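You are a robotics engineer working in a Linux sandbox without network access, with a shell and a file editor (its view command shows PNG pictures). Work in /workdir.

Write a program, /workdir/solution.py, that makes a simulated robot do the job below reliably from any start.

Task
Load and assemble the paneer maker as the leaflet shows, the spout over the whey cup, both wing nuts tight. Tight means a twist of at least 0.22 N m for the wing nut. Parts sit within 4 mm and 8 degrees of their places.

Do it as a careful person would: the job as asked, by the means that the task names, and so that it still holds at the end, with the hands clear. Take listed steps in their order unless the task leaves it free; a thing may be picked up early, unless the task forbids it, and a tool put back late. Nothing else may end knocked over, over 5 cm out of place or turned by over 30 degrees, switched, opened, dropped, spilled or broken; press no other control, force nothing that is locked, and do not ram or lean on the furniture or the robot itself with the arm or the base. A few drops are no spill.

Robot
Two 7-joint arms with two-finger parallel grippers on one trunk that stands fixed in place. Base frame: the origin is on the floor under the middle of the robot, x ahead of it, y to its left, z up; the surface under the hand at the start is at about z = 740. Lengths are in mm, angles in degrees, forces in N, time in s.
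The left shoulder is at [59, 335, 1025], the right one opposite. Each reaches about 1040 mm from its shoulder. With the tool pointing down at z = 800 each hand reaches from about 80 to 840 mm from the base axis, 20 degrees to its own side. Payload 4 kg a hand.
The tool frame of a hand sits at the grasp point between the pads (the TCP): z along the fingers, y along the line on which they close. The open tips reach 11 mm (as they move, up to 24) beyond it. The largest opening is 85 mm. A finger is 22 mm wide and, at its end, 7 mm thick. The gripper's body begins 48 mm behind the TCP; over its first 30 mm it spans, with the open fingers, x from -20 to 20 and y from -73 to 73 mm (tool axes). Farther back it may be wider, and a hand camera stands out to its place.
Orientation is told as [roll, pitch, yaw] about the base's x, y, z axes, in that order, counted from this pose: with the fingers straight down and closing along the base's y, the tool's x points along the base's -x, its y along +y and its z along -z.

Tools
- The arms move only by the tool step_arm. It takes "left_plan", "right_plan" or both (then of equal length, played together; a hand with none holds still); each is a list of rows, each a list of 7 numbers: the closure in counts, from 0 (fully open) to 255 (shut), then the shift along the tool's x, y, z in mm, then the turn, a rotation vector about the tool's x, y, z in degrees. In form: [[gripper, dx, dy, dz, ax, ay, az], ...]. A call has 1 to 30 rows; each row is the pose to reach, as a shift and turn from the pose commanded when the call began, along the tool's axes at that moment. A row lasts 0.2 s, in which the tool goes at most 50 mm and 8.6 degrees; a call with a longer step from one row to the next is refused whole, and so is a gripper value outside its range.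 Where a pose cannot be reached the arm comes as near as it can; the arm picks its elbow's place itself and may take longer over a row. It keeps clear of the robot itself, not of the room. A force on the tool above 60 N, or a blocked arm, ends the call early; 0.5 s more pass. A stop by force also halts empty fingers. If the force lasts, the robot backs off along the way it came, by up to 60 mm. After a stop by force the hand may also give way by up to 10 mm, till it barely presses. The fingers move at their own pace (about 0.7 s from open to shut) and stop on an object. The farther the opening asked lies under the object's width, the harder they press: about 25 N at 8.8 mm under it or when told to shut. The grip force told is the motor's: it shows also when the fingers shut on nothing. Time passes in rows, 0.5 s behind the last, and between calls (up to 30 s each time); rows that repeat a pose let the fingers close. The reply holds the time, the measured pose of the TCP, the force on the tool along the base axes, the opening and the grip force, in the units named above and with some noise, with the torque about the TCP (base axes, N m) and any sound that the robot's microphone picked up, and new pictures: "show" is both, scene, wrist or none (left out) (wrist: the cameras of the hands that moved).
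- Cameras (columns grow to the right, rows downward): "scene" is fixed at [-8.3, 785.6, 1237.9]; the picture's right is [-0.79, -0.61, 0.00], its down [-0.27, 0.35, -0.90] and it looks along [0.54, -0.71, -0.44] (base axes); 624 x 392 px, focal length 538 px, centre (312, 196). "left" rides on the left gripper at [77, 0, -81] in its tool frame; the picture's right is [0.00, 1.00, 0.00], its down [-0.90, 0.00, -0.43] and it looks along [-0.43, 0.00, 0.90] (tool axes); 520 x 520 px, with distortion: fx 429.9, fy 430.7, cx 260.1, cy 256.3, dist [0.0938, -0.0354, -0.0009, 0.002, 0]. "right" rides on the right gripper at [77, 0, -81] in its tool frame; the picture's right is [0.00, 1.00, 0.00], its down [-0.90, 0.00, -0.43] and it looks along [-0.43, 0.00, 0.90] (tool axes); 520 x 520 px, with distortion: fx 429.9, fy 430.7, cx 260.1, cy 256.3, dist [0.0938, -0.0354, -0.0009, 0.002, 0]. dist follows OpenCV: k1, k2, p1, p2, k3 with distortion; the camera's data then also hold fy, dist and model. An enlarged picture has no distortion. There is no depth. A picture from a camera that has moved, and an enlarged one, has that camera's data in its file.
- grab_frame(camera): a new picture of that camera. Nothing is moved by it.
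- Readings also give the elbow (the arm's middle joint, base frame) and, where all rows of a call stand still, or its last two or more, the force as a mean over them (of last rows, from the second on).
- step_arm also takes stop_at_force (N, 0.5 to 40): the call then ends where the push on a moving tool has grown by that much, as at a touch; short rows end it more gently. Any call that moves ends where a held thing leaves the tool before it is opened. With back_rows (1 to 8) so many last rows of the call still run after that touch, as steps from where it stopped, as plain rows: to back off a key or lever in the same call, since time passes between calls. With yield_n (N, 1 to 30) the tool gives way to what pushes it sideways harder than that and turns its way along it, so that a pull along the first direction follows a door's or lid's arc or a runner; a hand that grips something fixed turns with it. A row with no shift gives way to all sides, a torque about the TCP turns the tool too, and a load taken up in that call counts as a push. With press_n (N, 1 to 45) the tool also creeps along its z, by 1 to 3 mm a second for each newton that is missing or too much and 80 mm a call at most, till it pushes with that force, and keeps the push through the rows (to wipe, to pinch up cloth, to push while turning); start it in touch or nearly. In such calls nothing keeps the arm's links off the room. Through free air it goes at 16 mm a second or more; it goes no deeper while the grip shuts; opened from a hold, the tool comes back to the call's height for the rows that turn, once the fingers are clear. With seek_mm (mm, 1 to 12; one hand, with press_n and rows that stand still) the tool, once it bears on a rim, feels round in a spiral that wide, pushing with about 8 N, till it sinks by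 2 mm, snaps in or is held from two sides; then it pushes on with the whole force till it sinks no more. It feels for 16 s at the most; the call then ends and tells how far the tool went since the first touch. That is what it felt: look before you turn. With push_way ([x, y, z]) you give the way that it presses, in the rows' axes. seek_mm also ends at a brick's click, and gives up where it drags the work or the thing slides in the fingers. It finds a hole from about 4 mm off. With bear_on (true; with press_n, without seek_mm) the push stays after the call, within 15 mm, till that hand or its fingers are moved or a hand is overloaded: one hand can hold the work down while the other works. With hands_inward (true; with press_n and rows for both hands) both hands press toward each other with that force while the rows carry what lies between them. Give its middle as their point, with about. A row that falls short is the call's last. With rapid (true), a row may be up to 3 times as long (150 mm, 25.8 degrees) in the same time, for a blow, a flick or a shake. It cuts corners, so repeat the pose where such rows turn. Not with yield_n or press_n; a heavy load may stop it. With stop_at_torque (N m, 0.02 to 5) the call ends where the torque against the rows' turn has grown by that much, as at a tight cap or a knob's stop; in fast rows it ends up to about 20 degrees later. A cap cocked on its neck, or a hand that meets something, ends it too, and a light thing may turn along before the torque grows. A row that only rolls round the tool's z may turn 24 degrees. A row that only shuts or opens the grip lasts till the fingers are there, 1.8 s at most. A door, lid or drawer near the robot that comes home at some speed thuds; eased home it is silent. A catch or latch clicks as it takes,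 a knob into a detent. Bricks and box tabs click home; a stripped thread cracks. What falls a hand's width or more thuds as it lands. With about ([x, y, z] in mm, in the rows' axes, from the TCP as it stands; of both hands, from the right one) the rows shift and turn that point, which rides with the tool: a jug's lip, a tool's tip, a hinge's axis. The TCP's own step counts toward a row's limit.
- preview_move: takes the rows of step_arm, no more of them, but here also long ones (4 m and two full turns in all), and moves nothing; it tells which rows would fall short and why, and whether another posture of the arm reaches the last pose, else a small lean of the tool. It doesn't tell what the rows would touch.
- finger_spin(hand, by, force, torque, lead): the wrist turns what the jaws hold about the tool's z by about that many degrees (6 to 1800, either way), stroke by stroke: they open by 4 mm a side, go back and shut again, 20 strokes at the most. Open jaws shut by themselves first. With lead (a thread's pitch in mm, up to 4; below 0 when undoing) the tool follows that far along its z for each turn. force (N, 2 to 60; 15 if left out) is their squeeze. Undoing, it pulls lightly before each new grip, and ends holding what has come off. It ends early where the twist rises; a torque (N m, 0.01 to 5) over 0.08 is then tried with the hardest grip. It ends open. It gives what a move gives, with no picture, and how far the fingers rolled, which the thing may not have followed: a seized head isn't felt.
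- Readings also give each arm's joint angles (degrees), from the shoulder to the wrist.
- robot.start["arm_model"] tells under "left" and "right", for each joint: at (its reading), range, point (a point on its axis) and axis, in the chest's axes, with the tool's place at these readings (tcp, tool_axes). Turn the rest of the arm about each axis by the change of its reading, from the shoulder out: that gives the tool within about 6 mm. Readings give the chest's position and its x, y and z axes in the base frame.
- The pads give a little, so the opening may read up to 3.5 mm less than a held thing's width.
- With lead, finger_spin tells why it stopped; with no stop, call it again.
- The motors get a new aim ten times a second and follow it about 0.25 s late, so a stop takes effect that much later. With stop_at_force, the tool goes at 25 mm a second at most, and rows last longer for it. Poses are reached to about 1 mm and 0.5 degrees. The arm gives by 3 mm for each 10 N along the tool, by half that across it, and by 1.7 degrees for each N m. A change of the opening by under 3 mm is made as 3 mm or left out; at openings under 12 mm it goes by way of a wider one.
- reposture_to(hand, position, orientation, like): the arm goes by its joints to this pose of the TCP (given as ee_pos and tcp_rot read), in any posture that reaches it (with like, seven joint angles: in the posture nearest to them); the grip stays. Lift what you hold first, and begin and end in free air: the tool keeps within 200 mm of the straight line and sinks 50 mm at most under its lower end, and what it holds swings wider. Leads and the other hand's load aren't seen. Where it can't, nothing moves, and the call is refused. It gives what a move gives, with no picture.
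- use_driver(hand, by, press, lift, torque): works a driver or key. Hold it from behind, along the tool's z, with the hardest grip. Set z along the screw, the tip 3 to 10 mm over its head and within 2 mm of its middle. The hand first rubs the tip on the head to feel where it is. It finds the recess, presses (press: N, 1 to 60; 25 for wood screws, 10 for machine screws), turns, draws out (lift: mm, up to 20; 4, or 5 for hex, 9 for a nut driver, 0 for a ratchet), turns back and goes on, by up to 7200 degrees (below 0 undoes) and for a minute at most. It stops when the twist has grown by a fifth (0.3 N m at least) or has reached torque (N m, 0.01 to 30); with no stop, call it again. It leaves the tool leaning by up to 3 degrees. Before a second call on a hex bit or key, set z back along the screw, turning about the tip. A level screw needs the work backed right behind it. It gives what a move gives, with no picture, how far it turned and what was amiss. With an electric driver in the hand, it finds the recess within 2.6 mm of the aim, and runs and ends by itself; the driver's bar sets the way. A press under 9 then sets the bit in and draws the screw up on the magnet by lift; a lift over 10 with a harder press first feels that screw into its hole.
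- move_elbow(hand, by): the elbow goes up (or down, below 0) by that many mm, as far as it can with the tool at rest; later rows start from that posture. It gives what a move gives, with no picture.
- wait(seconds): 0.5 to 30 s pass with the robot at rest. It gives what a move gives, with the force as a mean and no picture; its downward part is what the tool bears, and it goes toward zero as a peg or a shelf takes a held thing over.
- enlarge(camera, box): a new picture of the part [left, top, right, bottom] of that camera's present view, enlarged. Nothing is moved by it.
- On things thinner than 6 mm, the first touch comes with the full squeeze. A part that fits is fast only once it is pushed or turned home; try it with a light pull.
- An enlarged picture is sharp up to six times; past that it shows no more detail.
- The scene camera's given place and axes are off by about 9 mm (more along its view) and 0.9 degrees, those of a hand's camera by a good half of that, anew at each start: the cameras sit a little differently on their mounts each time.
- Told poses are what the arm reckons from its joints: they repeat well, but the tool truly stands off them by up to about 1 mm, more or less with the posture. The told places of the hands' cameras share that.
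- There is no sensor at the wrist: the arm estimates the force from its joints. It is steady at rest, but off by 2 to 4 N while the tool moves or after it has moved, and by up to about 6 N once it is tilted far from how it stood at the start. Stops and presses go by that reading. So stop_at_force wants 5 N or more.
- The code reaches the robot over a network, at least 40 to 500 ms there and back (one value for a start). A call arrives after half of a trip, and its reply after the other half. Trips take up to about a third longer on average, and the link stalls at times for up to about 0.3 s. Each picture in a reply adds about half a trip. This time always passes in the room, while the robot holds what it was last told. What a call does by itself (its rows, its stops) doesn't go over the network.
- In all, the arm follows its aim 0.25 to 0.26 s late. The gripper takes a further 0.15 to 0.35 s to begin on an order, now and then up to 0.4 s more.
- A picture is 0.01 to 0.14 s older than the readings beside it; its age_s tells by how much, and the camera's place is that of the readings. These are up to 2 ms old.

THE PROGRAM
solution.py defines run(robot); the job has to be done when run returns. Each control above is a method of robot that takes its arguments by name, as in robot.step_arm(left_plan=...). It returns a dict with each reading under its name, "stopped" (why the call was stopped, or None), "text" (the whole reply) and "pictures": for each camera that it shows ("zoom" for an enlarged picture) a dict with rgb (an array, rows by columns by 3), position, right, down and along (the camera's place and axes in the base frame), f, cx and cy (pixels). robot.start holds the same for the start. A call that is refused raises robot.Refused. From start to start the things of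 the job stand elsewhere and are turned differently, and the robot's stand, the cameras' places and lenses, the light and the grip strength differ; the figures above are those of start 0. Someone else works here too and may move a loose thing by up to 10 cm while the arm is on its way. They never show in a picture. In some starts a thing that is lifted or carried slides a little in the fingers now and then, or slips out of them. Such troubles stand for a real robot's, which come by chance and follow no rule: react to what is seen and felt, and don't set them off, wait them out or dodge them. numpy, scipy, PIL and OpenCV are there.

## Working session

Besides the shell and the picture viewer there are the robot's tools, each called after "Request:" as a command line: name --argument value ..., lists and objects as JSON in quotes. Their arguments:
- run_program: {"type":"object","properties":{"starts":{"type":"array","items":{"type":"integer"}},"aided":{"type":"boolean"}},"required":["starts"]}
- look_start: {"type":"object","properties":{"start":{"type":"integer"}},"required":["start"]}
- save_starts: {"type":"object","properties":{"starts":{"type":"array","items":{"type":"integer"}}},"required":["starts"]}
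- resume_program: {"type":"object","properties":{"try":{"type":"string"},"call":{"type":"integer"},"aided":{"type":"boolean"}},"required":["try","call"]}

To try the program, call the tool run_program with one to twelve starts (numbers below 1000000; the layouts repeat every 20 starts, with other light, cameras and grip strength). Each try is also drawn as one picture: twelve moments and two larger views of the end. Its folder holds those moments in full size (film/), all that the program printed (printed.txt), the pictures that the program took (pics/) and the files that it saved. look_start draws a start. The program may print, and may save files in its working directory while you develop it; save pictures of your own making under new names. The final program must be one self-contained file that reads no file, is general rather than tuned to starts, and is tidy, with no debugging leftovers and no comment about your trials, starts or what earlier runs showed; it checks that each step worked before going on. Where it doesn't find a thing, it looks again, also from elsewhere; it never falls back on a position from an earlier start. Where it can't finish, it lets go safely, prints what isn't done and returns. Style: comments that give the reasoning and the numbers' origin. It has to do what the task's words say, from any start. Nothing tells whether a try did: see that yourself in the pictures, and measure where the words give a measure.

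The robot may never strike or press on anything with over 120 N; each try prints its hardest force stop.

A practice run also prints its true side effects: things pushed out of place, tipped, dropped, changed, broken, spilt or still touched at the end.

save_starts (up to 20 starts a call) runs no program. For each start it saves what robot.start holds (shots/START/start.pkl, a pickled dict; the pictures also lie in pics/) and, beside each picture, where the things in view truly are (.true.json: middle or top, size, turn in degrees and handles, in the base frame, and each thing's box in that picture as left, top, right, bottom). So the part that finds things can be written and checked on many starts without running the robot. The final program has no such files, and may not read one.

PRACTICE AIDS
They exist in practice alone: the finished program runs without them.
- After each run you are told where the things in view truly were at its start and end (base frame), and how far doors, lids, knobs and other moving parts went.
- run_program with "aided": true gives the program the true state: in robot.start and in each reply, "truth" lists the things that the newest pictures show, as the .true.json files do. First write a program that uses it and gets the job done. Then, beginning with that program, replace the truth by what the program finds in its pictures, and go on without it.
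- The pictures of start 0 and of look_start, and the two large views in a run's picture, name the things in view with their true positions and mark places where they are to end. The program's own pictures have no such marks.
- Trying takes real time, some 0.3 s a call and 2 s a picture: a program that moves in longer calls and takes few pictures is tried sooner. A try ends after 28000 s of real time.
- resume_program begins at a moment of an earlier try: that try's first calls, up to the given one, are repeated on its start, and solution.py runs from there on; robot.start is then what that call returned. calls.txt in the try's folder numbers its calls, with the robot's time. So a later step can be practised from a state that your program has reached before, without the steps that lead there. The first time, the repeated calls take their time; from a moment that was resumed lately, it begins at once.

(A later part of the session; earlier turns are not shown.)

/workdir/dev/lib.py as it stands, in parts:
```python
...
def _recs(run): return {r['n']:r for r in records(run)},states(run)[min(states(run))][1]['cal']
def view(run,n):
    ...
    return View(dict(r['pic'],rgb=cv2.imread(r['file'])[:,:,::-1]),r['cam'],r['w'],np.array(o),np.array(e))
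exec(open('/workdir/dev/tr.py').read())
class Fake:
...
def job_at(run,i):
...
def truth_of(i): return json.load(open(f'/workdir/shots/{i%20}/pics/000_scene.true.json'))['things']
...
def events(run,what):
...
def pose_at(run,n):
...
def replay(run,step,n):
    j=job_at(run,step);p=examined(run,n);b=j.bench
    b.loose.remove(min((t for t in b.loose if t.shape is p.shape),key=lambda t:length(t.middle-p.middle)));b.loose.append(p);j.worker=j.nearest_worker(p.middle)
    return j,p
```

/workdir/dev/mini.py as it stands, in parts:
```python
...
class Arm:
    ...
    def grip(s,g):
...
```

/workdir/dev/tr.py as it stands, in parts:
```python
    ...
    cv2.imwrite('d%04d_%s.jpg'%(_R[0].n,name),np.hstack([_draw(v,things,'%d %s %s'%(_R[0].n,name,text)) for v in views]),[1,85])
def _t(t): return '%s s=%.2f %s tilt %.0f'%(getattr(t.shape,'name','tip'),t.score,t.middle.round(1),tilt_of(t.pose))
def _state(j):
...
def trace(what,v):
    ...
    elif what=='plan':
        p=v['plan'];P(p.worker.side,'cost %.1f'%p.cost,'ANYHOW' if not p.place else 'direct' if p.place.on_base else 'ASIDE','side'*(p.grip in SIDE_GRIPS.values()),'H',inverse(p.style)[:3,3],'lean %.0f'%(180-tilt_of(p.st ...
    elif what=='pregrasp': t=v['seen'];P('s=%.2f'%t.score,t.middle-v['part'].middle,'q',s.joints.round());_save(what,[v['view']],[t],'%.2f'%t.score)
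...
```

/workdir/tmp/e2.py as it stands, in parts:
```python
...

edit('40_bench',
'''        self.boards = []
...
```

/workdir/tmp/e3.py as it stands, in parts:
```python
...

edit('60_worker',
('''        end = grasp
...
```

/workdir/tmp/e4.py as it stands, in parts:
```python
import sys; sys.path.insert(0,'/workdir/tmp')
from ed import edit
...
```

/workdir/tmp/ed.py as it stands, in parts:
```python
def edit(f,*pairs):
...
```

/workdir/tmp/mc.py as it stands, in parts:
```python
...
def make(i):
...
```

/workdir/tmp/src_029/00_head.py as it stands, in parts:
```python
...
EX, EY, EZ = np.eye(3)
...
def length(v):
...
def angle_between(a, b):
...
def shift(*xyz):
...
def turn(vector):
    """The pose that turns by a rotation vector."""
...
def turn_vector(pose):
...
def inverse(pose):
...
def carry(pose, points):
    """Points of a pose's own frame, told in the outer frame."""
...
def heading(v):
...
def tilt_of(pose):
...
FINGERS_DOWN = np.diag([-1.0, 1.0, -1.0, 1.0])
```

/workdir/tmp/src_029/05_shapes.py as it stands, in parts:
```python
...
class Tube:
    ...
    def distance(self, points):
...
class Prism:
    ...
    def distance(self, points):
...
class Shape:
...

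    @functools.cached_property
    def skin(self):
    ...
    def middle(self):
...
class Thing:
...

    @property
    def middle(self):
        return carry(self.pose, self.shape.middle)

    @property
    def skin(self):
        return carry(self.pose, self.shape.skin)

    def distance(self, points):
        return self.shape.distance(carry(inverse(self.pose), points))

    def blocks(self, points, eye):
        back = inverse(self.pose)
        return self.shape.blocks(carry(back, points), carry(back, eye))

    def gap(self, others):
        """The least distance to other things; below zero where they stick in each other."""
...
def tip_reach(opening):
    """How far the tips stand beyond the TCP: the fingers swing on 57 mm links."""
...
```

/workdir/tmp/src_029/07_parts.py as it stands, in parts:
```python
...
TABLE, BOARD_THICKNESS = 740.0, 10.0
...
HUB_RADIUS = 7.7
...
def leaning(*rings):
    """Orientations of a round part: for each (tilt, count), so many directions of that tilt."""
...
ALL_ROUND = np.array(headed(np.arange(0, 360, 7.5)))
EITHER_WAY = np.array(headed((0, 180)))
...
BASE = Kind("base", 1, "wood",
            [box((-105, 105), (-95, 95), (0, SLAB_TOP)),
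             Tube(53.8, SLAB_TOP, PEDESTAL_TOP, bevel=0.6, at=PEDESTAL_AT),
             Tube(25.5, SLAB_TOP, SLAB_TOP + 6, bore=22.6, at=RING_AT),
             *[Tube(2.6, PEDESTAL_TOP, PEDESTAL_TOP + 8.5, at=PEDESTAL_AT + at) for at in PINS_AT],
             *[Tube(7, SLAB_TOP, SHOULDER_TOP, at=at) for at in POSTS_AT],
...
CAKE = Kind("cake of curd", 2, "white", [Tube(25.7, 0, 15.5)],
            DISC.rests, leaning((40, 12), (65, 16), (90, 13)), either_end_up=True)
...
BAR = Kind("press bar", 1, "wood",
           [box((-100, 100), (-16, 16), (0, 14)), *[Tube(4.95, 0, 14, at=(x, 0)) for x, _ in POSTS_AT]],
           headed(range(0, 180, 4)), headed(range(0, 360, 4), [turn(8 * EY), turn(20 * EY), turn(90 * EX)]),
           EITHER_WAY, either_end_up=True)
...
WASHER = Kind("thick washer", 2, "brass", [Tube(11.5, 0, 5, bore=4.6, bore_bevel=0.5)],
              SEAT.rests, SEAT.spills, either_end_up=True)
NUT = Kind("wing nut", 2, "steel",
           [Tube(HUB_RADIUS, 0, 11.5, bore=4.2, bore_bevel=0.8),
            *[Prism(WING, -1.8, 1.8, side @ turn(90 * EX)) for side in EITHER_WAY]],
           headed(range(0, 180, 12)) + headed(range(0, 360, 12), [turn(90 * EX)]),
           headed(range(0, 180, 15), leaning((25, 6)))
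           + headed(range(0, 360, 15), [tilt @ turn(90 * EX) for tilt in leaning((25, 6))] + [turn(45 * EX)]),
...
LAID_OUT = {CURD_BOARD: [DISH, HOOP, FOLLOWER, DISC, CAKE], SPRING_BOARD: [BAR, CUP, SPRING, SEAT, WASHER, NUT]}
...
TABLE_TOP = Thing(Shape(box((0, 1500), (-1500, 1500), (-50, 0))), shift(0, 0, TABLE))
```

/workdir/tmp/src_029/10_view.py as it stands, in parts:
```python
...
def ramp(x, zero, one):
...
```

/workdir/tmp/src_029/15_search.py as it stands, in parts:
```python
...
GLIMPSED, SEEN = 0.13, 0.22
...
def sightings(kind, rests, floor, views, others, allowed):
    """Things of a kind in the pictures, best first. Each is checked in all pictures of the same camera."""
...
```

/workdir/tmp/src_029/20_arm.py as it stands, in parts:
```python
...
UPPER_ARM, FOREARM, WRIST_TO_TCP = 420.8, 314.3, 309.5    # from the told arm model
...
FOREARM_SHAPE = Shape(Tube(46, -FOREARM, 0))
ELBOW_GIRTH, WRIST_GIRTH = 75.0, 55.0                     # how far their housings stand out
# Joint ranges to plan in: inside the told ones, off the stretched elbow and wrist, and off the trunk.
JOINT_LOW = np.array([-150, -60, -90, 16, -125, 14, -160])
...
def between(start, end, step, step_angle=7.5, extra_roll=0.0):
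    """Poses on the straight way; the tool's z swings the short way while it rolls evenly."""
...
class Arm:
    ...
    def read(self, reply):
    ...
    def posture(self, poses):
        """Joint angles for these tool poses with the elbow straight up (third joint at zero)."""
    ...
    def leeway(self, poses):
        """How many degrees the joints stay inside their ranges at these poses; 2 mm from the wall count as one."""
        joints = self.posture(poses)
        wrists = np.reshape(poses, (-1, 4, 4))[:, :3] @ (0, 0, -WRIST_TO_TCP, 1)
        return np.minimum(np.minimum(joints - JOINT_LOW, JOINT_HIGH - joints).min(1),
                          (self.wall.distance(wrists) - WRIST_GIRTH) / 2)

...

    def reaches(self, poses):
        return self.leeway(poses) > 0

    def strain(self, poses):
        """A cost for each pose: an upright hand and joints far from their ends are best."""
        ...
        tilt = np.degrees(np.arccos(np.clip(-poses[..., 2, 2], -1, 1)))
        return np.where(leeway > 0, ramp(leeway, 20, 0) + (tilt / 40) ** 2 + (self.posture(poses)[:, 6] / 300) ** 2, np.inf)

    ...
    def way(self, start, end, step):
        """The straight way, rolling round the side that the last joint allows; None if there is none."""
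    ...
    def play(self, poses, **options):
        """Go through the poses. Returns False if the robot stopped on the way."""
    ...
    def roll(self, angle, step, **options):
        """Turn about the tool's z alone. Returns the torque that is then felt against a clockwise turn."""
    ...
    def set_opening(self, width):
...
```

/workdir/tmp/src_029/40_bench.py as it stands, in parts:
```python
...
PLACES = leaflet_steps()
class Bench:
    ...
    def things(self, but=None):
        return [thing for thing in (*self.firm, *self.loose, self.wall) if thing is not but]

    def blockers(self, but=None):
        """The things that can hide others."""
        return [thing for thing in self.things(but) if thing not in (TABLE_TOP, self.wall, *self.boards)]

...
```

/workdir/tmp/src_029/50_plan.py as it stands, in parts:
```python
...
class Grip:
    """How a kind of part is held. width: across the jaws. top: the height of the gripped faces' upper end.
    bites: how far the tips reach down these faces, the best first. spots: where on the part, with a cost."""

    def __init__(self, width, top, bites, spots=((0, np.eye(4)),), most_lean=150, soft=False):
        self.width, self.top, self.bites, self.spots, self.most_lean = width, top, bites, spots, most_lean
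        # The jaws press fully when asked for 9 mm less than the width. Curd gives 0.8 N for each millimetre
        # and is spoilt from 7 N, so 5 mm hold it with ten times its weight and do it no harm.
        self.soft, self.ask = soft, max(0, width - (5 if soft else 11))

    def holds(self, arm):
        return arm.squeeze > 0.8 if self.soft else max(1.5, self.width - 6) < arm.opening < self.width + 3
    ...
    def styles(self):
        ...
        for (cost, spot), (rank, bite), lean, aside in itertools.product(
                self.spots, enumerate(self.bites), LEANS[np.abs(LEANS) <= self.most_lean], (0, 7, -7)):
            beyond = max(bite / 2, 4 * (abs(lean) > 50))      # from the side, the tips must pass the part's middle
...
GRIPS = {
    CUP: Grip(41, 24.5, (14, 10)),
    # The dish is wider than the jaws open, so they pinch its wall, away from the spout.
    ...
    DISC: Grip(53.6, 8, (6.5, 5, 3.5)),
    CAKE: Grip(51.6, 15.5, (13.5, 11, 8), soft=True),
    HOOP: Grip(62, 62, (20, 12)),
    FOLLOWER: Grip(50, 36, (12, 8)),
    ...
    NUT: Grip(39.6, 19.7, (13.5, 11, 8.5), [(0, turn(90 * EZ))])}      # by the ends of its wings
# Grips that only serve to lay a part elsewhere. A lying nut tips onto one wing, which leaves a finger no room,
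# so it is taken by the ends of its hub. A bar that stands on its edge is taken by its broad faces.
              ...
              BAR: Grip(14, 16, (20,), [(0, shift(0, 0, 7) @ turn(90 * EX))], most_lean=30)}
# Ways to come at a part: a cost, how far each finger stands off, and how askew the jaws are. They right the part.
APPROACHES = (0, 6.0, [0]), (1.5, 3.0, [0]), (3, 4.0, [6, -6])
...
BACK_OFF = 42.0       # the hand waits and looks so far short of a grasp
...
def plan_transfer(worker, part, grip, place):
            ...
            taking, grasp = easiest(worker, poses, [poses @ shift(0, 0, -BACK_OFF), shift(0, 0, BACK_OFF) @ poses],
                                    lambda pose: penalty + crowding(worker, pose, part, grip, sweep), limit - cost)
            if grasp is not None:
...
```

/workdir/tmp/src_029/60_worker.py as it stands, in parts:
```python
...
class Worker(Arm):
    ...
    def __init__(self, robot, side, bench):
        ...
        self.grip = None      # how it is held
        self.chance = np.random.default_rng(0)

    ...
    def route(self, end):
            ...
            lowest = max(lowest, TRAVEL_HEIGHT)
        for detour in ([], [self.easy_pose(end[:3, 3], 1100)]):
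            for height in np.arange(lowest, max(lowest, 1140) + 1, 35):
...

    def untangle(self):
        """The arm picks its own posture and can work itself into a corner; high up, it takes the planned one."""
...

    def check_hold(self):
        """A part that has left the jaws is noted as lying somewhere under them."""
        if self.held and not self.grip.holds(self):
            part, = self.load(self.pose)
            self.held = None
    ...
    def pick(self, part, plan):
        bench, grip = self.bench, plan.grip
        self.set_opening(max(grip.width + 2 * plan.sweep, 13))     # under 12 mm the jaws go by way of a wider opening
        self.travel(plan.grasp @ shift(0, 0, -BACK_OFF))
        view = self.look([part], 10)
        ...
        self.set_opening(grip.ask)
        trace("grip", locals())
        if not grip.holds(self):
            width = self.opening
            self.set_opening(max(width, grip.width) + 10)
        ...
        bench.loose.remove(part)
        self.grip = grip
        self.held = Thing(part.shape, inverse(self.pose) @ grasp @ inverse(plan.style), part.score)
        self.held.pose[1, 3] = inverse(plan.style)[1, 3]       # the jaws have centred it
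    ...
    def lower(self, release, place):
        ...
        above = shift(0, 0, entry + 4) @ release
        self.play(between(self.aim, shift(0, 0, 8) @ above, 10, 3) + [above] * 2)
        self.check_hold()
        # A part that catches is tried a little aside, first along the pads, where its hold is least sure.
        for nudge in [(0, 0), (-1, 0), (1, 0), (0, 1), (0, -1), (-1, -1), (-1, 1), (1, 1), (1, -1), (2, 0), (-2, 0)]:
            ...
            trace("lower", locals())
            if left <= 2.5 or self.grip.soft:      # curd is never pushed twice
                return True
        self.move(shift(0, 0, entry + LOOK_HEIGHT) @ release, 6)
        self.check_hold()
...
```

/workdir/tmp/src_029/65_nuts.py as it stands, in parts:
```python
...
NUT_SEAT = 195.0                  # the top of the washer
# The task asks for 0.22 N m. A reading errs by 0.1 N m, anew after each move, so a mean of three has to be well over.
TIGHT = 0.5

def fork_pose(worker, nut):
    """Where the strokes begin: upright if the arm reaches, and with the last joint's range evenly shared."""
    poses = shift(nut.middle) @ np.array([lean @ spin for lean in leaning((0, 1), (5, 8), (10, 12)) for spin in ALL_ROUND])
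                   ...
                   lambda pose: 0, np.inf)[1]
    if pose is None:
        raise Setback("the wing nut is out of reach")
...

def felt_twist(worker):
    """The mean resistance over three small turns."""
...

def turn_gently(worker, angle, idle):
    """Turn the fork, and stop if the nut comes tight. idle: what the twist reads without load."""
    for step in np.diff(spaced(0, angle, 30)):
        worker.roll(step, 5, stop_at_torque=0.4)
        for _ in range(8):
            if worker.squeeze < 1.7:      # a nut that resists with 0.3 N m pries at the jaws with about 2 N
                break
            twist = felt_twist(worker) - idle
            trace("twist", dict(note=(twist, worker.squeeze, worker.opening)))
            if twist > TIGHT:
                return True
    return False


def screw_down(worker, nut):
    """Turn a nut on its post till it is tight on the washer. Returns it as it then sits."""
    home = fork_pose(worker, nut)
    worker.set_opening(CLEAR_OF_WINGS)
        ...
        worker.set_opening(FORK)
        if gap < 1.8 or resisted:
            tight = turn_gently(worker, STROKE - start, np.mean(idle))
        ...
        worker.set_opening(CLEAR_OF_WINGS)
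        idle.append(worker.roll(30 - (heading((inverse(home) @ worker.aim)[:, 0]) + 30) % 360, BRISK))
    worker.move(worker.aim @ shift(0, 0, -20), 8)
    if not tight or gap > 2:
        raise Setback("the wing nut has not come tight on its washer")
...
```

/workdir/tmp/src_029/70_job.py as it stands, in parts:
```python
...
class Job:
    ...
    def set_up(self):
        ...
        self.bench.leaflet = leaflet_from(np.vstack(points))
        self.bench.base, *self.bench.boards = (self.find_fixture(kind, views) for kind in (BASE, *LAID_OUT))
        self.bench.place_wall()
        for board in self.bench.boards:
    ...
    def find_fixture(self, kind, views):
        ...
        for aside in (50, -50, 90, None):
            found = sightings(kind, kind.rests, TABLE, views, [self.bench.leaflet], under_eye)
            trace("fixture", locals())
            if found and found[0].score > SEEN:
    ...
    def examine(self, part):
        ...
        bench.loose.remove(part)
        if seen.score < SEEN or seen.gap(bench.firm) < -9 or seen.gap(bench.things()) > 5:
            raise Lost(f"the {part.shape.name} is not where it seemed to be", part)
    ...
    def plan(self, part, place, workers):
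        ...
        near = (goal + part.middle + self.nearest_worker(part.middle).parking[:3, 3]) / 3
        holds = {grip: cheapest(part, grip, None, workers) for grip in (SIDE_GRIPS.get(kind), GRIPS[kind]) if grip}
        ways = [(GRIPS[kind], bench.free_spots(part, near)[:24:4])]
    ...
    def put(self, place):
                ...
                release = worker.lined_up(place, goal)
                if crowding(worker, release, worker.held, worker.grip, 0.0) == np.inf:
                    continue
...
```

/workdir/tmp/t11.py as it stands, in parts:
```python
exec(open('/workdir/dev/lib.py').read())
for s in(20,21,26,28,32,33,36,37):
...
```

```bash
cd /workdir && cat tmp/ed.py && cat > tmp/e30.py <<'E'
import sys; sys.path.insert(0,'/workdir/tmp')
from ed import edit
edit('20_arm',
"ELBOW_GIRTH, WRIST_GIRTH = 75.0, 55.0                     # how far their housings stand out\n",
"""ELBOW_GIRTH = 75.0                                        # how far its housing stands out
# Balls round the wrist, the camera and the palm: their middles in the tool frame, and their radii.
BULGES, GIRTHS = np.array([(0, 0, -WRIST_TO_TCP, 1), (45, 0, -125, 1), (0, 0, -73, 1)]), np.array([55, 78, 80])
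""",
"""        wrists = np.reshape(poses, (-1, 4, 4))[:, :3] @ (0, 0, -WRIST_TO_TCP, 1)
""","""        bulges = (np.reshape(poses, (-1, 4, 4))[:, :3] @ BULGES.T).transpose(0, 2, 1)
""",
"(self.wall.distance(wrists) - WRIST_GIRTH) / 2)","(self.wall.distance(bulges) - GIRTHS).min(1) / 2)",
"""    def reaches(self, poses):
        return self.leeway(poses) > 0

""","",
"        return np.where(leeway > 0, ramp(leeway, 20, 0) + (tilt / 40) ** 2 + (self.posture(poses)[:, 6] / 300) ** 2, np.inf)",
"""        cost = 2.5 * ramp(leeway, 20, 0) + (tilt / 40) ** 2 + (self.posture(poses)[:, 6] / 300) ** 2
        return np.where(leeway > 0, cost, np.inf)""")
edit('40_bench',
"(*self.firm, *self.loose, self.wall) if","(*self.firm, *self.loose) if",
"(TABLE_TOP, self.wall, *self.boards)]","(TABLE_TOP, *self.boards)]")
edit('50_plan',
('''    """How a kind of part is held.''','''    @functools.cached_property'''),
'''    """How a kind of part is held. width: across the jaws. top: the height of the gripped faces' upper end.
    bites: how far the tips reach down these faces, the best first. spots: where on the part, with a cost.
    asides: where along the pads. press: by how much less than the width the jaws are asked to shut;
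    from 9 mm on they use their full force."""

    def __init__(self, width, top, bites, spots=((0, np.eye(4)),), most_lean=150, asides=(0, 7, -7), press=11, soft=False):
        self.width, self.top, self.bites, self.spots = width, top, bites, spots
        self.most_lean, self.asides, self.soft, self.ask = most_lean, asides, soft, max(0, width - press)

''',
"self.most_lean], (0, 7, -7)):","self.most_lean], self.asides):",
"    CAKE: Grip(51.6, 15.5, (13.5, 11, 8), soft=True),\n",
"""    # Curd gives about 0.6 N for each millimetre and is spoilt from 7 N, so 5 mm hold it and do it no harm.
    CAKE: Grip(51.6, 15.5, (11.5, 10, 8), press=5, soft=True),
""",
('# Grips that only serve','# Ways to come at'),
'''# Grips that only serve to lay a part elsewhere, the surest first. A lying nut tips onto one wing, which leaves a
# finger no room, so it is taken by its ends: best so deep that a pad sits squarely between the wings, else
# by its hub's rim. A bar that stands on its edge is taken by its broad faces.
NUT_ENDS = [(0, shift(0, 0, 8.5) @ turn(90 * EX) @ flip) for flip in EITHER_WAY]
SIDE_GRIPS = {NUT: [Grip(17, HUB_RADIUS, (13, 12), NUT_ENDS, most_lean=20, asides=(0,), press=4),
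                    Grip(16.5, HUB_RADIUS, (12, 9, 5), NUT_ENDS, most_lean=60, press=8)],
              BAR: [Grip(14, 16, (20,), [(0, shift(0, 0, 7) @ turn(90 * EX))], most_lean=30)]}
''',
"lambda pose: penalty + crowding(worker, pose, part, grip, sweep), limit - cost)",
"""lambda pose: penalty + worker.reluctance(pose) + crowding(worker, pose, part, grip, sweep),
                                    limit - cost)""")
edit('60_worker',
"""        self.chance = np""","""        self.missed = []      # the grasps that have failed since the last good one
        self.chance = np""",
('''        for detour in ([], [self''','''    def untangle'''),
'''        heights = np.arange(lowest, max(lowest, 1140) + 1, 35)
        for margin, detour, height in itertools.product((12, tight), ([], [self.easy_pose(end[:3, 3], 1100)]), heights):
            corners = [start, self.raised(start, height), *detour, self.raised(end, height), end]
            legs = [self.way(a, b, step) for a, b in itertools.pairwise(corners)]
            if None in legs:
                continue
            across = [corners[1]] + sum(legs[1:-1], [])
            if (all(self.room(pose) > margin for pose in across[::-4] + across)
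                    and all(self.room(pose) > tight for pose in legs[0] + legs[-1])):
                # The arm follows a row late, so each corner is given twice to keep it from being cut.
                return [pose for leg, a in zip(legs, corners) if not np.allclose(a, leg[-1]) for pose in leg + leg[-1:]]
        return None

''',
('''    def check_hold(self):''','''            part, = self.load(self.pose)'''),
'''    @property
    def empty(self):
        """Free jaws read 0.3 N at most; those shut on nothing read a force, but no opening."""
        return self.squeeze < 0.45 or self.opening < 1.5

    def reluctance(self, grasp):
        """A cost for a grasp that is much like one that has failed."""
        return 4 * sum(length((grasp - old)[:3, 3]) < 12 and length(turn_vector(inverse(grasp) @ old)) < 15
                       for old in self.missed)

    def check_hold(self):
        """A part that has left the jaws is noted as lying somewhere under them."""
        if self.held and self.empty:
''',
"""        bench, grip = self.bench, plan.grip
""","""        bench, grip = self.bench, plan.grip
        self.missed.append(plan.grasp)
""",
"""        trace("grip", locals())
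        if not grip.holds(self):
""","""        if grip.soft and self.squeeze < 1.6:      # cakes differ; 3 mm is the jaws' least step
            self.set_opening(grip.ask - 3.1)
        trace("grip", locals())
        if self.empty or not -6 < self.opening - grip.width * (not grip.soft) - grip.ask * grip.soft < 3:
""",
"""        self.grip = grip
""","""        self.grip, self.missed = grip, []
""",
"""        self.play(between(self.aim, shift(0, 0, 8) @ above, 10, 3) + [above] * 2)
        self.check_hold()
""","""        arrived = self.play(between(self.aim, shift(0, 0, 8) @ above, 10, 3) + [above] * 2)
        self.check_hold()
        if not arrived:
            return False
""",
"""            if left <= 2.5 or self.grip.soft:      # curd is never pushed twice
                return True
""","""            if left <= 2.5:
                return True
            if self.grip.soft:      # curd is never pushed twice
                break
""")
edit('60_worker',"not -6 < self.opening - grip.width * (not grip.soft) - grip.ask * grip.soft < 3:","not (grip.soft or -6 < self.opening - grip.width < 3):")
edit('65_nuts',
('# The task asks for 0.22','def fork_pose'),
'''# The task asks for 0.22 N m. The twist reads 0.1 N m off, anew after each move, so it has to read well over that
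# twice. The wings also pry at the jaws, with about 25 N for each N m, and that has to agree.
TIGHT_TWIST, TIGHT_SQUEEZE = 0.4, 8.0


''',
('''    """Where the strokes begin''','''    if pose is None'''),
'''    """Where the strokes begin: as upright as the arm's reach allows, and with the last joint's range evenly shared."""
    leans = leaning((0, 1), *[(tilt, 12) for tilt in range(4, 25, 4)])
    poses = shift(nut.middle) @ np.array([lean @ spin for lean in leans for spin in ALL_ROUND])
    poses = poses @ FINGERS_DOWN @ shift(0, 0, -tip_reach(FORK))
    pose = easiest(worker, poses, [poses @ turn(STROKE * EZ), poses @ turn(STROKE / 2 * EZ), poses @ shift(0, 0, -20)],
                   lambda pose: (180 - tilt_of(pose)) / 4, np.inf)[1]
''',
('def felt_twist','def screw_down'),
'''def turn_gently(worker, angle, idle):
    """Turn the fork, and stop if the nut comes tight. idle: what the twist reads without load.
    A stop comes late and a tight nut turns the base along, so after any resistance the steps are small."""
    start, wary, signs = worker.aim, 0, 0
    for _ in range(80):
        rest = angle - rolled(start, worker.aim)
        if rest < (-25 if wary else 2):
            break
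        twist = (worker.roll(1.5, 1.5) if wary else worker.roll(min(rest, 28), 4, stop_at_torque=0.4)) - idle
        wary = 8 if worker.stopped or worker.squeeze > 1.7 else max(wary - 1, 0)
        signs += twist > TIGHT_TWIST and worker.squeeze > TIGHT_SQUEEZE
        if signs == 2:
            return True
    return False


''',
"def turn_gently(",'''def rolled(start, pose):
    """How far the tool has rolled since the start, from -30 to 330 degrees."""
    return (heading((inverse(start) @ pose)[:, 0]) + 30) % 360 - 30


def turn_gently(''',
"gap < 1.8 or","gap < 2.5 or",
"worker.roll(30 - (heading((inverse(home) @ worker.aim)[:, 0]) + 30) % 360, BRISK)","worker.roll(-rolled(home, worker.aim), BRISK)",
"gap > 2:","gap > 3.5:")
edit('70_job',
"""        self.bench.base, *self.bench.boards = (self.find_fixture(kind, views) for kind in (BASE, *LAID_OUT))
""","""        self.bench.base = self.find_fixture(BASE, views)
        self.bench.boards = [self.find_fixture(kind, views) for kind in LAID_OUT]
""",
"""            found = sightings(kind, kind.rests, TABLE, views, [self.bench.leaflet], under_eye)
""","""            found = [thing for thing in sightings(kind, kind.rests, TABLE, views, self.bench.blockers(), under_eye)
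                     if kind is BASE or thing.gap([self.bench.base]) > -5]
""",
"        if seen.score < SEEN or seen.gap(bench.firm)","        sure = SEEN * (1.5 if part.shape is NUT else 1)      # other steel things can pass for half a nut\n        if seen.score < sure or seen.gap(bench.firm)",
"for grip in (SIDE_GRIPS.get(kind), GRIPS[kind]) if grip}","for grip in (*SIDE_GRIPS.get(kind, ()), GRIPS[kind])}",
"                if crowding(worker, release, worker.held, worker.grip, 0.0) == np.inf:",
"                if worker.leeway(release)[0] < -4 or crowding(worker, release, worker.held, worker.grip, 0.0) == np.inf:")
s=open('/workdir/dev/tr.py').read().replace("'side'*(p.grip in SIDE_GRIPS.values())","'side%d'%p.grip.ask*(p.grip not in GRIPS.values())")
open('/workdir/dev/tr.py','w').write(s)
E
python3 tmp/e30.py && grep -n "reaches\|holds(" src/*.py dev/*.py tmp/mc.py; cat tmp/mc.py; cat dev/x7.py dev/x5.py
```

```text
def edit(f,*pairs):
    f=f if '/' in f else '/workdir/src/'+f+'.py';s=open(f).read()
    for a,b in zip(pairs[::2],pairs[1::2]):
        if isinstance(a,tuple):
            i=s.index(a[0]);j=s.index(a[1],i) if a[1] else len(s);s=s[:i]+b+s[j:]
        else:
            assert a in s,(f,a);s=s.replace(a,b)
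    open(f,'w').write(s)
src/30_calib.py:79:    poses = poses[arm.reaches(poses) & (poses[:, 2, 3] > CLEAR_HEIGHT) & (np.abs(joints[:, 4]) < 100)
dev/t2.py:23:                c=[p for p in c if A.reaches(p)[0] and p[2,3]>1060]
dev/t3.py:12:            c=[p for p in c if A.reaches(p)[0] and p[2,3]>(990 if abs(X[1])<100 else 880)]
# mc.py first|drop seed layouts...
exec(open('dev/lib.py').read())
R=pickle.load(open('tmp/cands.pkl','rb'))
def make(i):
    j=Job(Fake);b=j.bench
    c=pickle.load(open(glob.glob(f'tmp/cal_00[678]_start{i}.pkl')[0],'rb'));b.leaflet=leaflet_from(np.vstack([c['left'][1],c['right'][1]]))
    def fx(K):
        p,s=R[i][K.name][0];return Thing(K,shift(*p[:2,3],740)@turn(heading(p[:,0])*EZ),s)
    b.base=fx(BASE);b.boards=[fx(CURD_BOARD),fx(SPRING_BOARD)];b.place_wall()
    b.take_stock([right_way_up(Thing(K,p,s)) for K in PARTS for p,s in R[i][K.name] if K in(SPRING,NUT) or min(tilt_of(p),180-tilt_of(p) if K.either_end_up else 180)<(70 if K in(SEAT,WASHER) else 25)])
    b.marks={p:Thing(p.kind,b.goal(p)) for p in(AT_RING,AT_PINS)};return j
def chain(j,p,pl):
    b=j.bench;out=''
    for k in range(4):
        j.worker=j.nearest_worker(p.middle)
        try: P=j.plan(p,pl,j.workers)
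        except Setback: return out+'NOWAY',99
        if P.place is pl: return out+'%s%.0f/%.0f'%(P.worker.side[0],P.cost,180-tilt_of(P.style)),P.cost
        if P.place: p.pose=P.release@inverse(P.style);out+='edge>' if tilt_of(p.pose)>45 else 'up>'
        else:
            w=j.worker=P.worker;w.pose=shift(0,0,42)@P.grasp;w.held=Thing(p.shape,inverse(P.style),.5);w.grip=P.grip;b.loose.remove(p)
            j.put=lambda s:plan_release(w,w.held,w.grip,P.style,s)[1]@w.held.pose
            try: p.pose=j.put_aside()
            except Setback: return out+'NOSPOT',99
            finally: w.held=None;b.loose.append(p)
            t=tilt_of(p.pose);z=p.pose[:3,2];tall=p.shape in(SPRING,HOOP,FOLLOWER,NUT,CUP)
            p.pose=turned_about(p.middle,swing(z,z*[1,1,0] if tall and t>45 else EZ))@p.pose
            p.pose=shift(0,0,750-p.skin[:,2].min())@p.pose;out+='any>'
        right_way_up(p)
    return out+'LOOP',99
def drop(j,p,pl,g):
    b=j.bench;K=p.shape
    while 1:
        at=p.middle+(b.goal(pl)[:3,3]-p.middle)*g.random()*.85+g.normal(size=3)*22
        r=turn(g.random()*360*EZ)
        if K in(CUP,HOOP,FOLLOWER,SPRING,NUT) and g.random()<.6: r=r@turn((125 if K is NUT and g.random()<.4 else 90)*EX)
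        if K is BAR and g.random()<.1: r=r@turn(90*EX)
        if K is NUT and abs(tilt_of(r)-90)<1: r=r@turn(17*EZ)
        for z in(740,750,760):
            t=Thing(K,shift(*at[:2],z-carry(r,K.skin)[:,2].min())@r,.5)
            if t.gap(b.things(p))>-.1 and b.on_table(t.middle) and min(f.distance(np.array([[*t.middle[:2],z]]))[0] for f in b.firm)<.1: p.pose=t.pose;return
if __name__=='__main__':
  mode,seed=sys.argv[1],int(sys.argv[2]);N=0
  for i in map(int,sys.argv[3:]):
    j=make(i);b=j.bench;out=[]
    for k,pl in enumerate(PLACES):
        ps=[p for p in b.loose if p.shape is pl.kind]
        if ps:
            p=best_of(ps);N+=1
            if mode=='drop': drop(j,p,pl,np.random.default_rng([seed,i,k]))
            d='%d:%s t%.0f'%(k,p.shape.name.split()[-1],tilt_of(p.pose));m=carry(inverse(b.base.pose),p.middle);t=time.time();s,c=chain(j,p,pl);t=time.time()-t;b.loose.remove(p)
            if '>' in s and mode!='drop' or c>11 or t>20: out.append(d+' '+s+(' %.0fs'%t if t>10 else '')+(' %s'%m.round() if c==99 else ''))
        b.fitted[pl]=Thing(pl.kind,b.goal(pl),.5)
    if out: print(i,'; '.join(out),flush=True)
  print('cases',N)
def _x(robot):
    j=Job(robot);j.set_up()
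    for place in PLACES[:1]+PLACES[8:]:
        trace("step",dict(self=j,place=place))
        try: j.fit_part(place)
        except Setback as e:
            print('FAILED',e)
            if place.kind is not NUT: break
    j.clear_hands();print('undone',len(j.undone())-9)
run=_wrap(_x)
def _x(robot):
    j=Job(robot);_restore(j,_S);b=j.bench
    for p in PLACES[-2:]: j.tighten(p)
    A=j.worker;nut=b.fitted[p]
    for i in range(3): robot.wait(seconds=30);nut=follow_nut(A,nut)
    A.move(A.aim@shift(0,0,20),5);A.roll((heading((inverse(A.aim)@nut.pose)[:,0])+20)%180-20,24);A.set_opening(22);A.roll(28,8)
    for i in range(22):
        print(i*3,'%.2f'%A.roll(3,3),A.squeeze,A.opening,A.force)
        if i%5==4: _save('base',[A.look()],[b.base])
    A.set_opening(50);A.move(A.aim@shift(0,0,-30),5)
run=_wrap(_x)
```

```bash
cd /workdir && cat > tmp/e31.py <<'E'
import sys; sys.path.insert(0,'/workdir/tmp')
from ed import edit
edit('30_calib',"arm.reaches(poses) &","(arm.leeway(poses) > 0) &")
edit('60_worker',
"""        for margin, detour, height in itertools.product((12, tight), ([], [self.easy_pose(end[:3, 3], 1100)]), heights):
""","""        for margin, detour, height in itertools.product((12, 4), ([], [self.easy_pose(end[:3, 3], 1100)]), heights):
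""",
"""            if left <= 2.5:
                return True
            if self.grip.soft:      # curd is never pushed twice
                break
""","""            if left <= 2.5 or self.grip.soft:      # curd is never pushed twice
                return True
""")
edit('/workdir/tmp/mc.py',"out+='edge>' if","out+='e%d>'%P.grip.ask if")
E
python3 tmp/e31.py; export OMP_NUM_THREADS=1 OPENBLAS_NUM_THREADS=1; (timeout 560 python3 tmp/mc.py first 0 0 1 2 3 4 5 6 7 8 9 > tmp/a.txt 2>&1 & timeout 560 python3 tmp/mc.py first 0 10 11 12 13 14 15 16 17 18 19 > tmp/b.txt 2>&1; wait); cat tmp/a.txt tmp/b.txt
```

```text
0 16:nut t89 r17/90
1 12:spring t87 r14/90; 16:nut t90 r13/90
4 14:washer t13 NOWAY [  57. -192.    5.]
5 15:nut t88 r15/90
6 16:nut t85 e8>r10/60
8 15:nut t90 e13>r13/75; 16:nut t91 r19/105
9 15:nut t93 e13>r12/60
cases 163
13 16:nut t88 r13/90
15 15:nut t92 e13>r9/45
16 15:nut t93 e8>r10/45
17 15:nut t89 e13>r10/60
cases 162
```

```bash
cd /workdir && export OMP_NUM_THREADS=1 OPENBLAS_NUM_THREADS=1; cat > tmp/q1.py <<'E'
__name__='x'
exec(open('tmp/mc.py').read())
j=make(4);b=j.bench
for p in b.loose:
    if p.shape is WASHER: print(p.middle,tilt_of(p.pose),p.score,'wall',b.wall.distance(p.middle[None]),'gap',p.gap(b.firm),[(o.shape.name,round(p.gap([o]),1)) for o in b.loose if o is not p and p.gap([o])<25])
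# replay nut plans of run 029
for s,step,n in [(41,15,489),(41,16,532),(41,16,580),(46,15,583),(46,16,637),(47,15,526),(47,16,569),(56,15,494),(56,16,537),(57,15,467),(58,15,530),(58,16,573)]:
    run='runs/029_start%d'%s;j,p=replay(run,step,n);t=time.time()
    P=j.plan(p,PLACES[step],j.workers)
    print(s,n,P.worker.side,'%.1f'%P.cost,'ANY' if not P.place else 'direct' if P.place.on_base else 'aside',P.grip.ask,inverse(P.style)[:3,3],'tilts %.0f %.0f'%(180-tilt_of(P.grasp),180-tilt_of(P.release)),P.sweep,'%.0fs'%(time.time()-t),flush=True)
E
python3 tmp/q1.py; grep -n "examine wing\|=====" runs/029_start45/out.txt | tail -8 | cut -c1-120; grep -n "examine wing\|===== 1[56]" runs/029_start55/out.txt | head -5 | cut -c1-120
```

```text
[ 566.81 -248.09  749.98] 8.897462071486109 0.6904577550558729 wall [272.09] gap -4.255748116903726 []
[ 701.13 -120.02  744.81] 13.00699503291889 0.1969943555509624 wall [399.98] gap -4.952297639223344 []
41 489 right 1.0 aside 13 [-0.41 -8.5  18.85] tilts 3 2 6.0 6s
41 532 right 8.4 ANY 8.5 [-0.9  -8.5  26.85] tilts 24 24 5.0 12s
41 580 right 4.1 aside 8.5 [ 8.2   8.5  19.44] tilts 28 23 6.0 3s
46 583 right 1.5 aside 13 [ 0.58  8.5  19.82] tilts 3 2 6.0 5s
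287:[668 t1197 c158] examine wing nut s=0.59 [ 428.3 -198.5  757.6] tilt 90 moved [-0.33 -0.04 -0.19] gap -0.2
292:[676 t1211 c161] examine wing nut s=0.59 [ 428.3 -198.5  757.4] tilt 90 moved [-0.09  0.06 -0.14] gap -0.2
297:[684 t1226 c165] examine wing nut s=0.59 [ 428.2 -198.3  757.2] tilt 90 moved [-0.09  0.17 -0.27] gap -0.5
302:[692 t1240 c168] examine wing nut s=0.58 [ 428.3 -198.3  757.4] tilt 90 moved [ 0.11 -0.03  0.25] gap -0.3
307:[700 t1257 c172] examine wing nut s=0.53 [ 428.2 -198.4  757.4] tilt 91 moved [-0.1  -0.08 -0.01] gap -0.4
312:[708 t1272 c175] examine wing nut s=0.56 [ 428.4 -198.3  757.2] tilt 91 moved [ 0.19  0.12 -0.18] gap -0.4
317:[716 t1287 c179] examine wing nut s=0.59 [ 428.1 -198.4  757.1] tilt 90 moved [-0.31 -0.08 -0.18] gap -0.6
322:[724 t1302 c182] examine wing nut s=0.54 [ 428.7 -198.6  758.2] tilt 91 moved [ 0.63 -0.22  1.1 ] gap 0.0
187:[460 t824 c75] step ===== 15 wing nut
188:[464 t831 c76] examine wing nut s=0.54 [ 436.5 -397.6  757.7] tilt 90 moved [0.21 0.09 0.47] gap -1.0
194:[482 t869 c85] examine wing nut s=0.55 [ 472.  -197.6  757.5] tilt 87 moved [-0.22 -0.93 -0.2 ] gap -0.7
203:[505 t908 c88] step ===== 16 wing nut
204:[509 t915 c89] examine wing nut s=0.53 [ 418.4 -270.6  748.1] tilt 83 moved [0.13 0.18 0.21] gap -0.6Traceback (most recent call last):
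  File "/workdir/tmp/q1.py", line 8, in <module>
    run='runs/029_start%d'%s;j,p=replay(run,step,n);t=time.time()
                                 ~~~~~~^^^^^^^^^^^^
  File "<string>", line 67, in replay
ValueError: min() iterable argument is empty
```

```bash
cd /workdir && export OMP_NUM_THREADS=1 OPENBLAS_NUM_THREADS=1; python3 - <<'E'
import sys; sys.path.insert(0,'/workdir/tmp')
from ed import edit
edit('/workdir/dev/lib.py',"    b.loose.remove(min((t for t in b.loose if t.shape is p.shape),key=lambda t:length(t.middle-p.middle)));b.loose.append(p)","    b.loose=[t for t in b.loose if t not in sorted((t for t in b.loose if t.shape is p.shape),key=lambda t:length(t.middle-p.middle))[:1]]+[p]")
edit('/workdir/tmp/q1.py',("j=make(4)","# replay"),"","(41,15,489),(41,16,532),(41,16,580),(46,15,583),","(41,16,580),(45,15,668),(55,16,509),","'%.0fs'%(time.time()-t)","'%.0fs'%(time.time()-t),'on board',carry(inverse(j.bench.boards[1].pose),p.middle).round(),'roll %.0f'%(90-angle_between(p.pose[:3,0],EZ))")
E
python3 tmp/q1.py
```

```text
41 580 right 4.1 aside 8.5 [ 8.2   8.5  19.44] tilts 28 23 6.0 3s on board [ -32. -138.    7.] roll -17
45 668 right 11.1 direct 28.6 [-5.3   0.   24.08] tilts 33 60 4.0 1s on board [-90. 111.  18.] roll -22
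55 509 right 5.0 aside 8.5 [10.68  8.5  25.41] tilts 25 23 6.0 4s on board [-146.   39.    8.] roll -21
46 637 right 3.2 aside 8.5 [ 1.78 -8.5  26.62] tilts 7 2 6.0 3s on board [-145. -101.    8.] roll 21
47 526 right 0.9 aside 13 [ 0.41 -8.5  18.85] tilts 3 2 6.0 5s on board [-25.  84.  17.] roll 18
47 569 right 3.8 aside 13 [-0.3 -8.5 19.9] tilts 8 12 6.0 6s on board [-35. -90.  17.] roll -18
56 494 right 2.5 aside 13 [ 0.41  8.5  18.85] tilts 3 2 6.0 6s on board [-114.  -46.   17.] roll -17
56 537 right 6.1 aside 8.5 [ 8.09 -8.5  22.74] tilts 38 2 6.0 3s on board [-155.   76.    7.] roll -18
57 467 right 4.7 aside 13 [ 0.41 -8.5  18.85] tilts 2 2 6.0 4s on board [-135.   88.   17.] roll 19
58 530 right 0.7 aside 13 [ 0.41 -8.5  18.85] tilts 3 2 6.0 6s on board [-116.  -14.   17.] roll 17
58 573 right 6.3 aside 13 [ 0.58 -8.5  19.82] tilts 7 2 4.0 7s on board [-118.   72.   17.] roll 18
```

```bash
cd /workdir && export OMP_NUM_THREADS=1 OPENBLAS_NUM_THREADS=1; cat > tmp/q2.py <<'E'
exec(open('dev/lib.py').read())
for s in (46,58,52,41):
    j=job_at('runs/029_start%d'%s,17);b=j.bench
    for pl in PLACES[-2:]:
        nut=b.fitted[pl];w=min(j.workers,key=lambda o:length(nut.middle-o.shoulder));t=time.time();P=fork_pose(w,nut)
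        print(s,w.side,nut.middle.round(),'tilt %.0f'%(180-tilt_of(P)),w.posture(P)[0].round(),'%.1fs'%(time.time()-t))
j,p=replay('runs/029_start45',15,668);P=j.plan(p,PLACES[15],j.workers);w=P.worker
w.aim,w.opening,w.joints=pose_at('runs/029_start45',669);w.pose=w.aim;w.opening=48
print('route',w.route(P.grasp@shift(0,0,-BACK_OFF)) is not None)
run='runs/029_start44';j=job_at(run,0);n=events(run,'fixture')[0][0];R,_=_recs(run)
V=[view(run,m) for m in sorted(R) if m<=n];V=[v for v in V if v.side=='left'][-4:]+[v for v in V if v.side=='right'][-4:]
j.bench.boards=[];j.bench.loose=[]
for K in LAID_OUT: t=j.find_fixture(K,V);print(K.name,t.middle,t.score)
print([ (t['name'],t.get('middle') or t.get('top')) for t in truth_of(4) if 'board' in t['name']])
E
python3 tmp/q2.py
```

```text
46 right [764. -93. 953.] tilt 16 [17. 54.  0. 37. -4. 74. 96.] 0.0s
46 right [ 610. -136.  953.] tilt 0 [ 19.  41.   0.  60.   0.  79. 108.] 0.0s
58 right [742. -40. 953.] tilt 16 [ 22.  53.   0.  38.  -2.  73. 106.] 0.0s
58 right [582. -37. 953.] tilt 0 [ 29.  43.   0.  55.  -0.  82. 106.] 0.0s
52 right [716. -92. 953.] tilt 8 [19. 53.  0. 35. -1. 84. -4.] 0.0s
52 left [709.  68. 953.] tilt 8 [21. 54.  0. 34. -1. 84.  1.] 0.0s
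41 left [498.  87. 953.] tilt 0 [  29.   29.    0.   81.    0.   70. -112.] 0.0s
41 left [337.  84. 953.] tilt 0 [  42.   13.    0.  105.    0.   62. -109.] 0.0s
route True
curd board [686.83 385.67 745.  ] 0.38384417952560734
spring board [ 668.42 -208.3   751.  ] 0.37680116502928324
[]
```

```bash
cd /workdir && sed -i 's|(180 - tilt_of(pose)) / 4, np.inf|(180 - tilt_of(pose)) / 2.5, np.inf|' src/65_nuts.py && ./build.sh dev/rec.py dev/tr.py && python3 -c "import solution"
```

```text
(no output)
```

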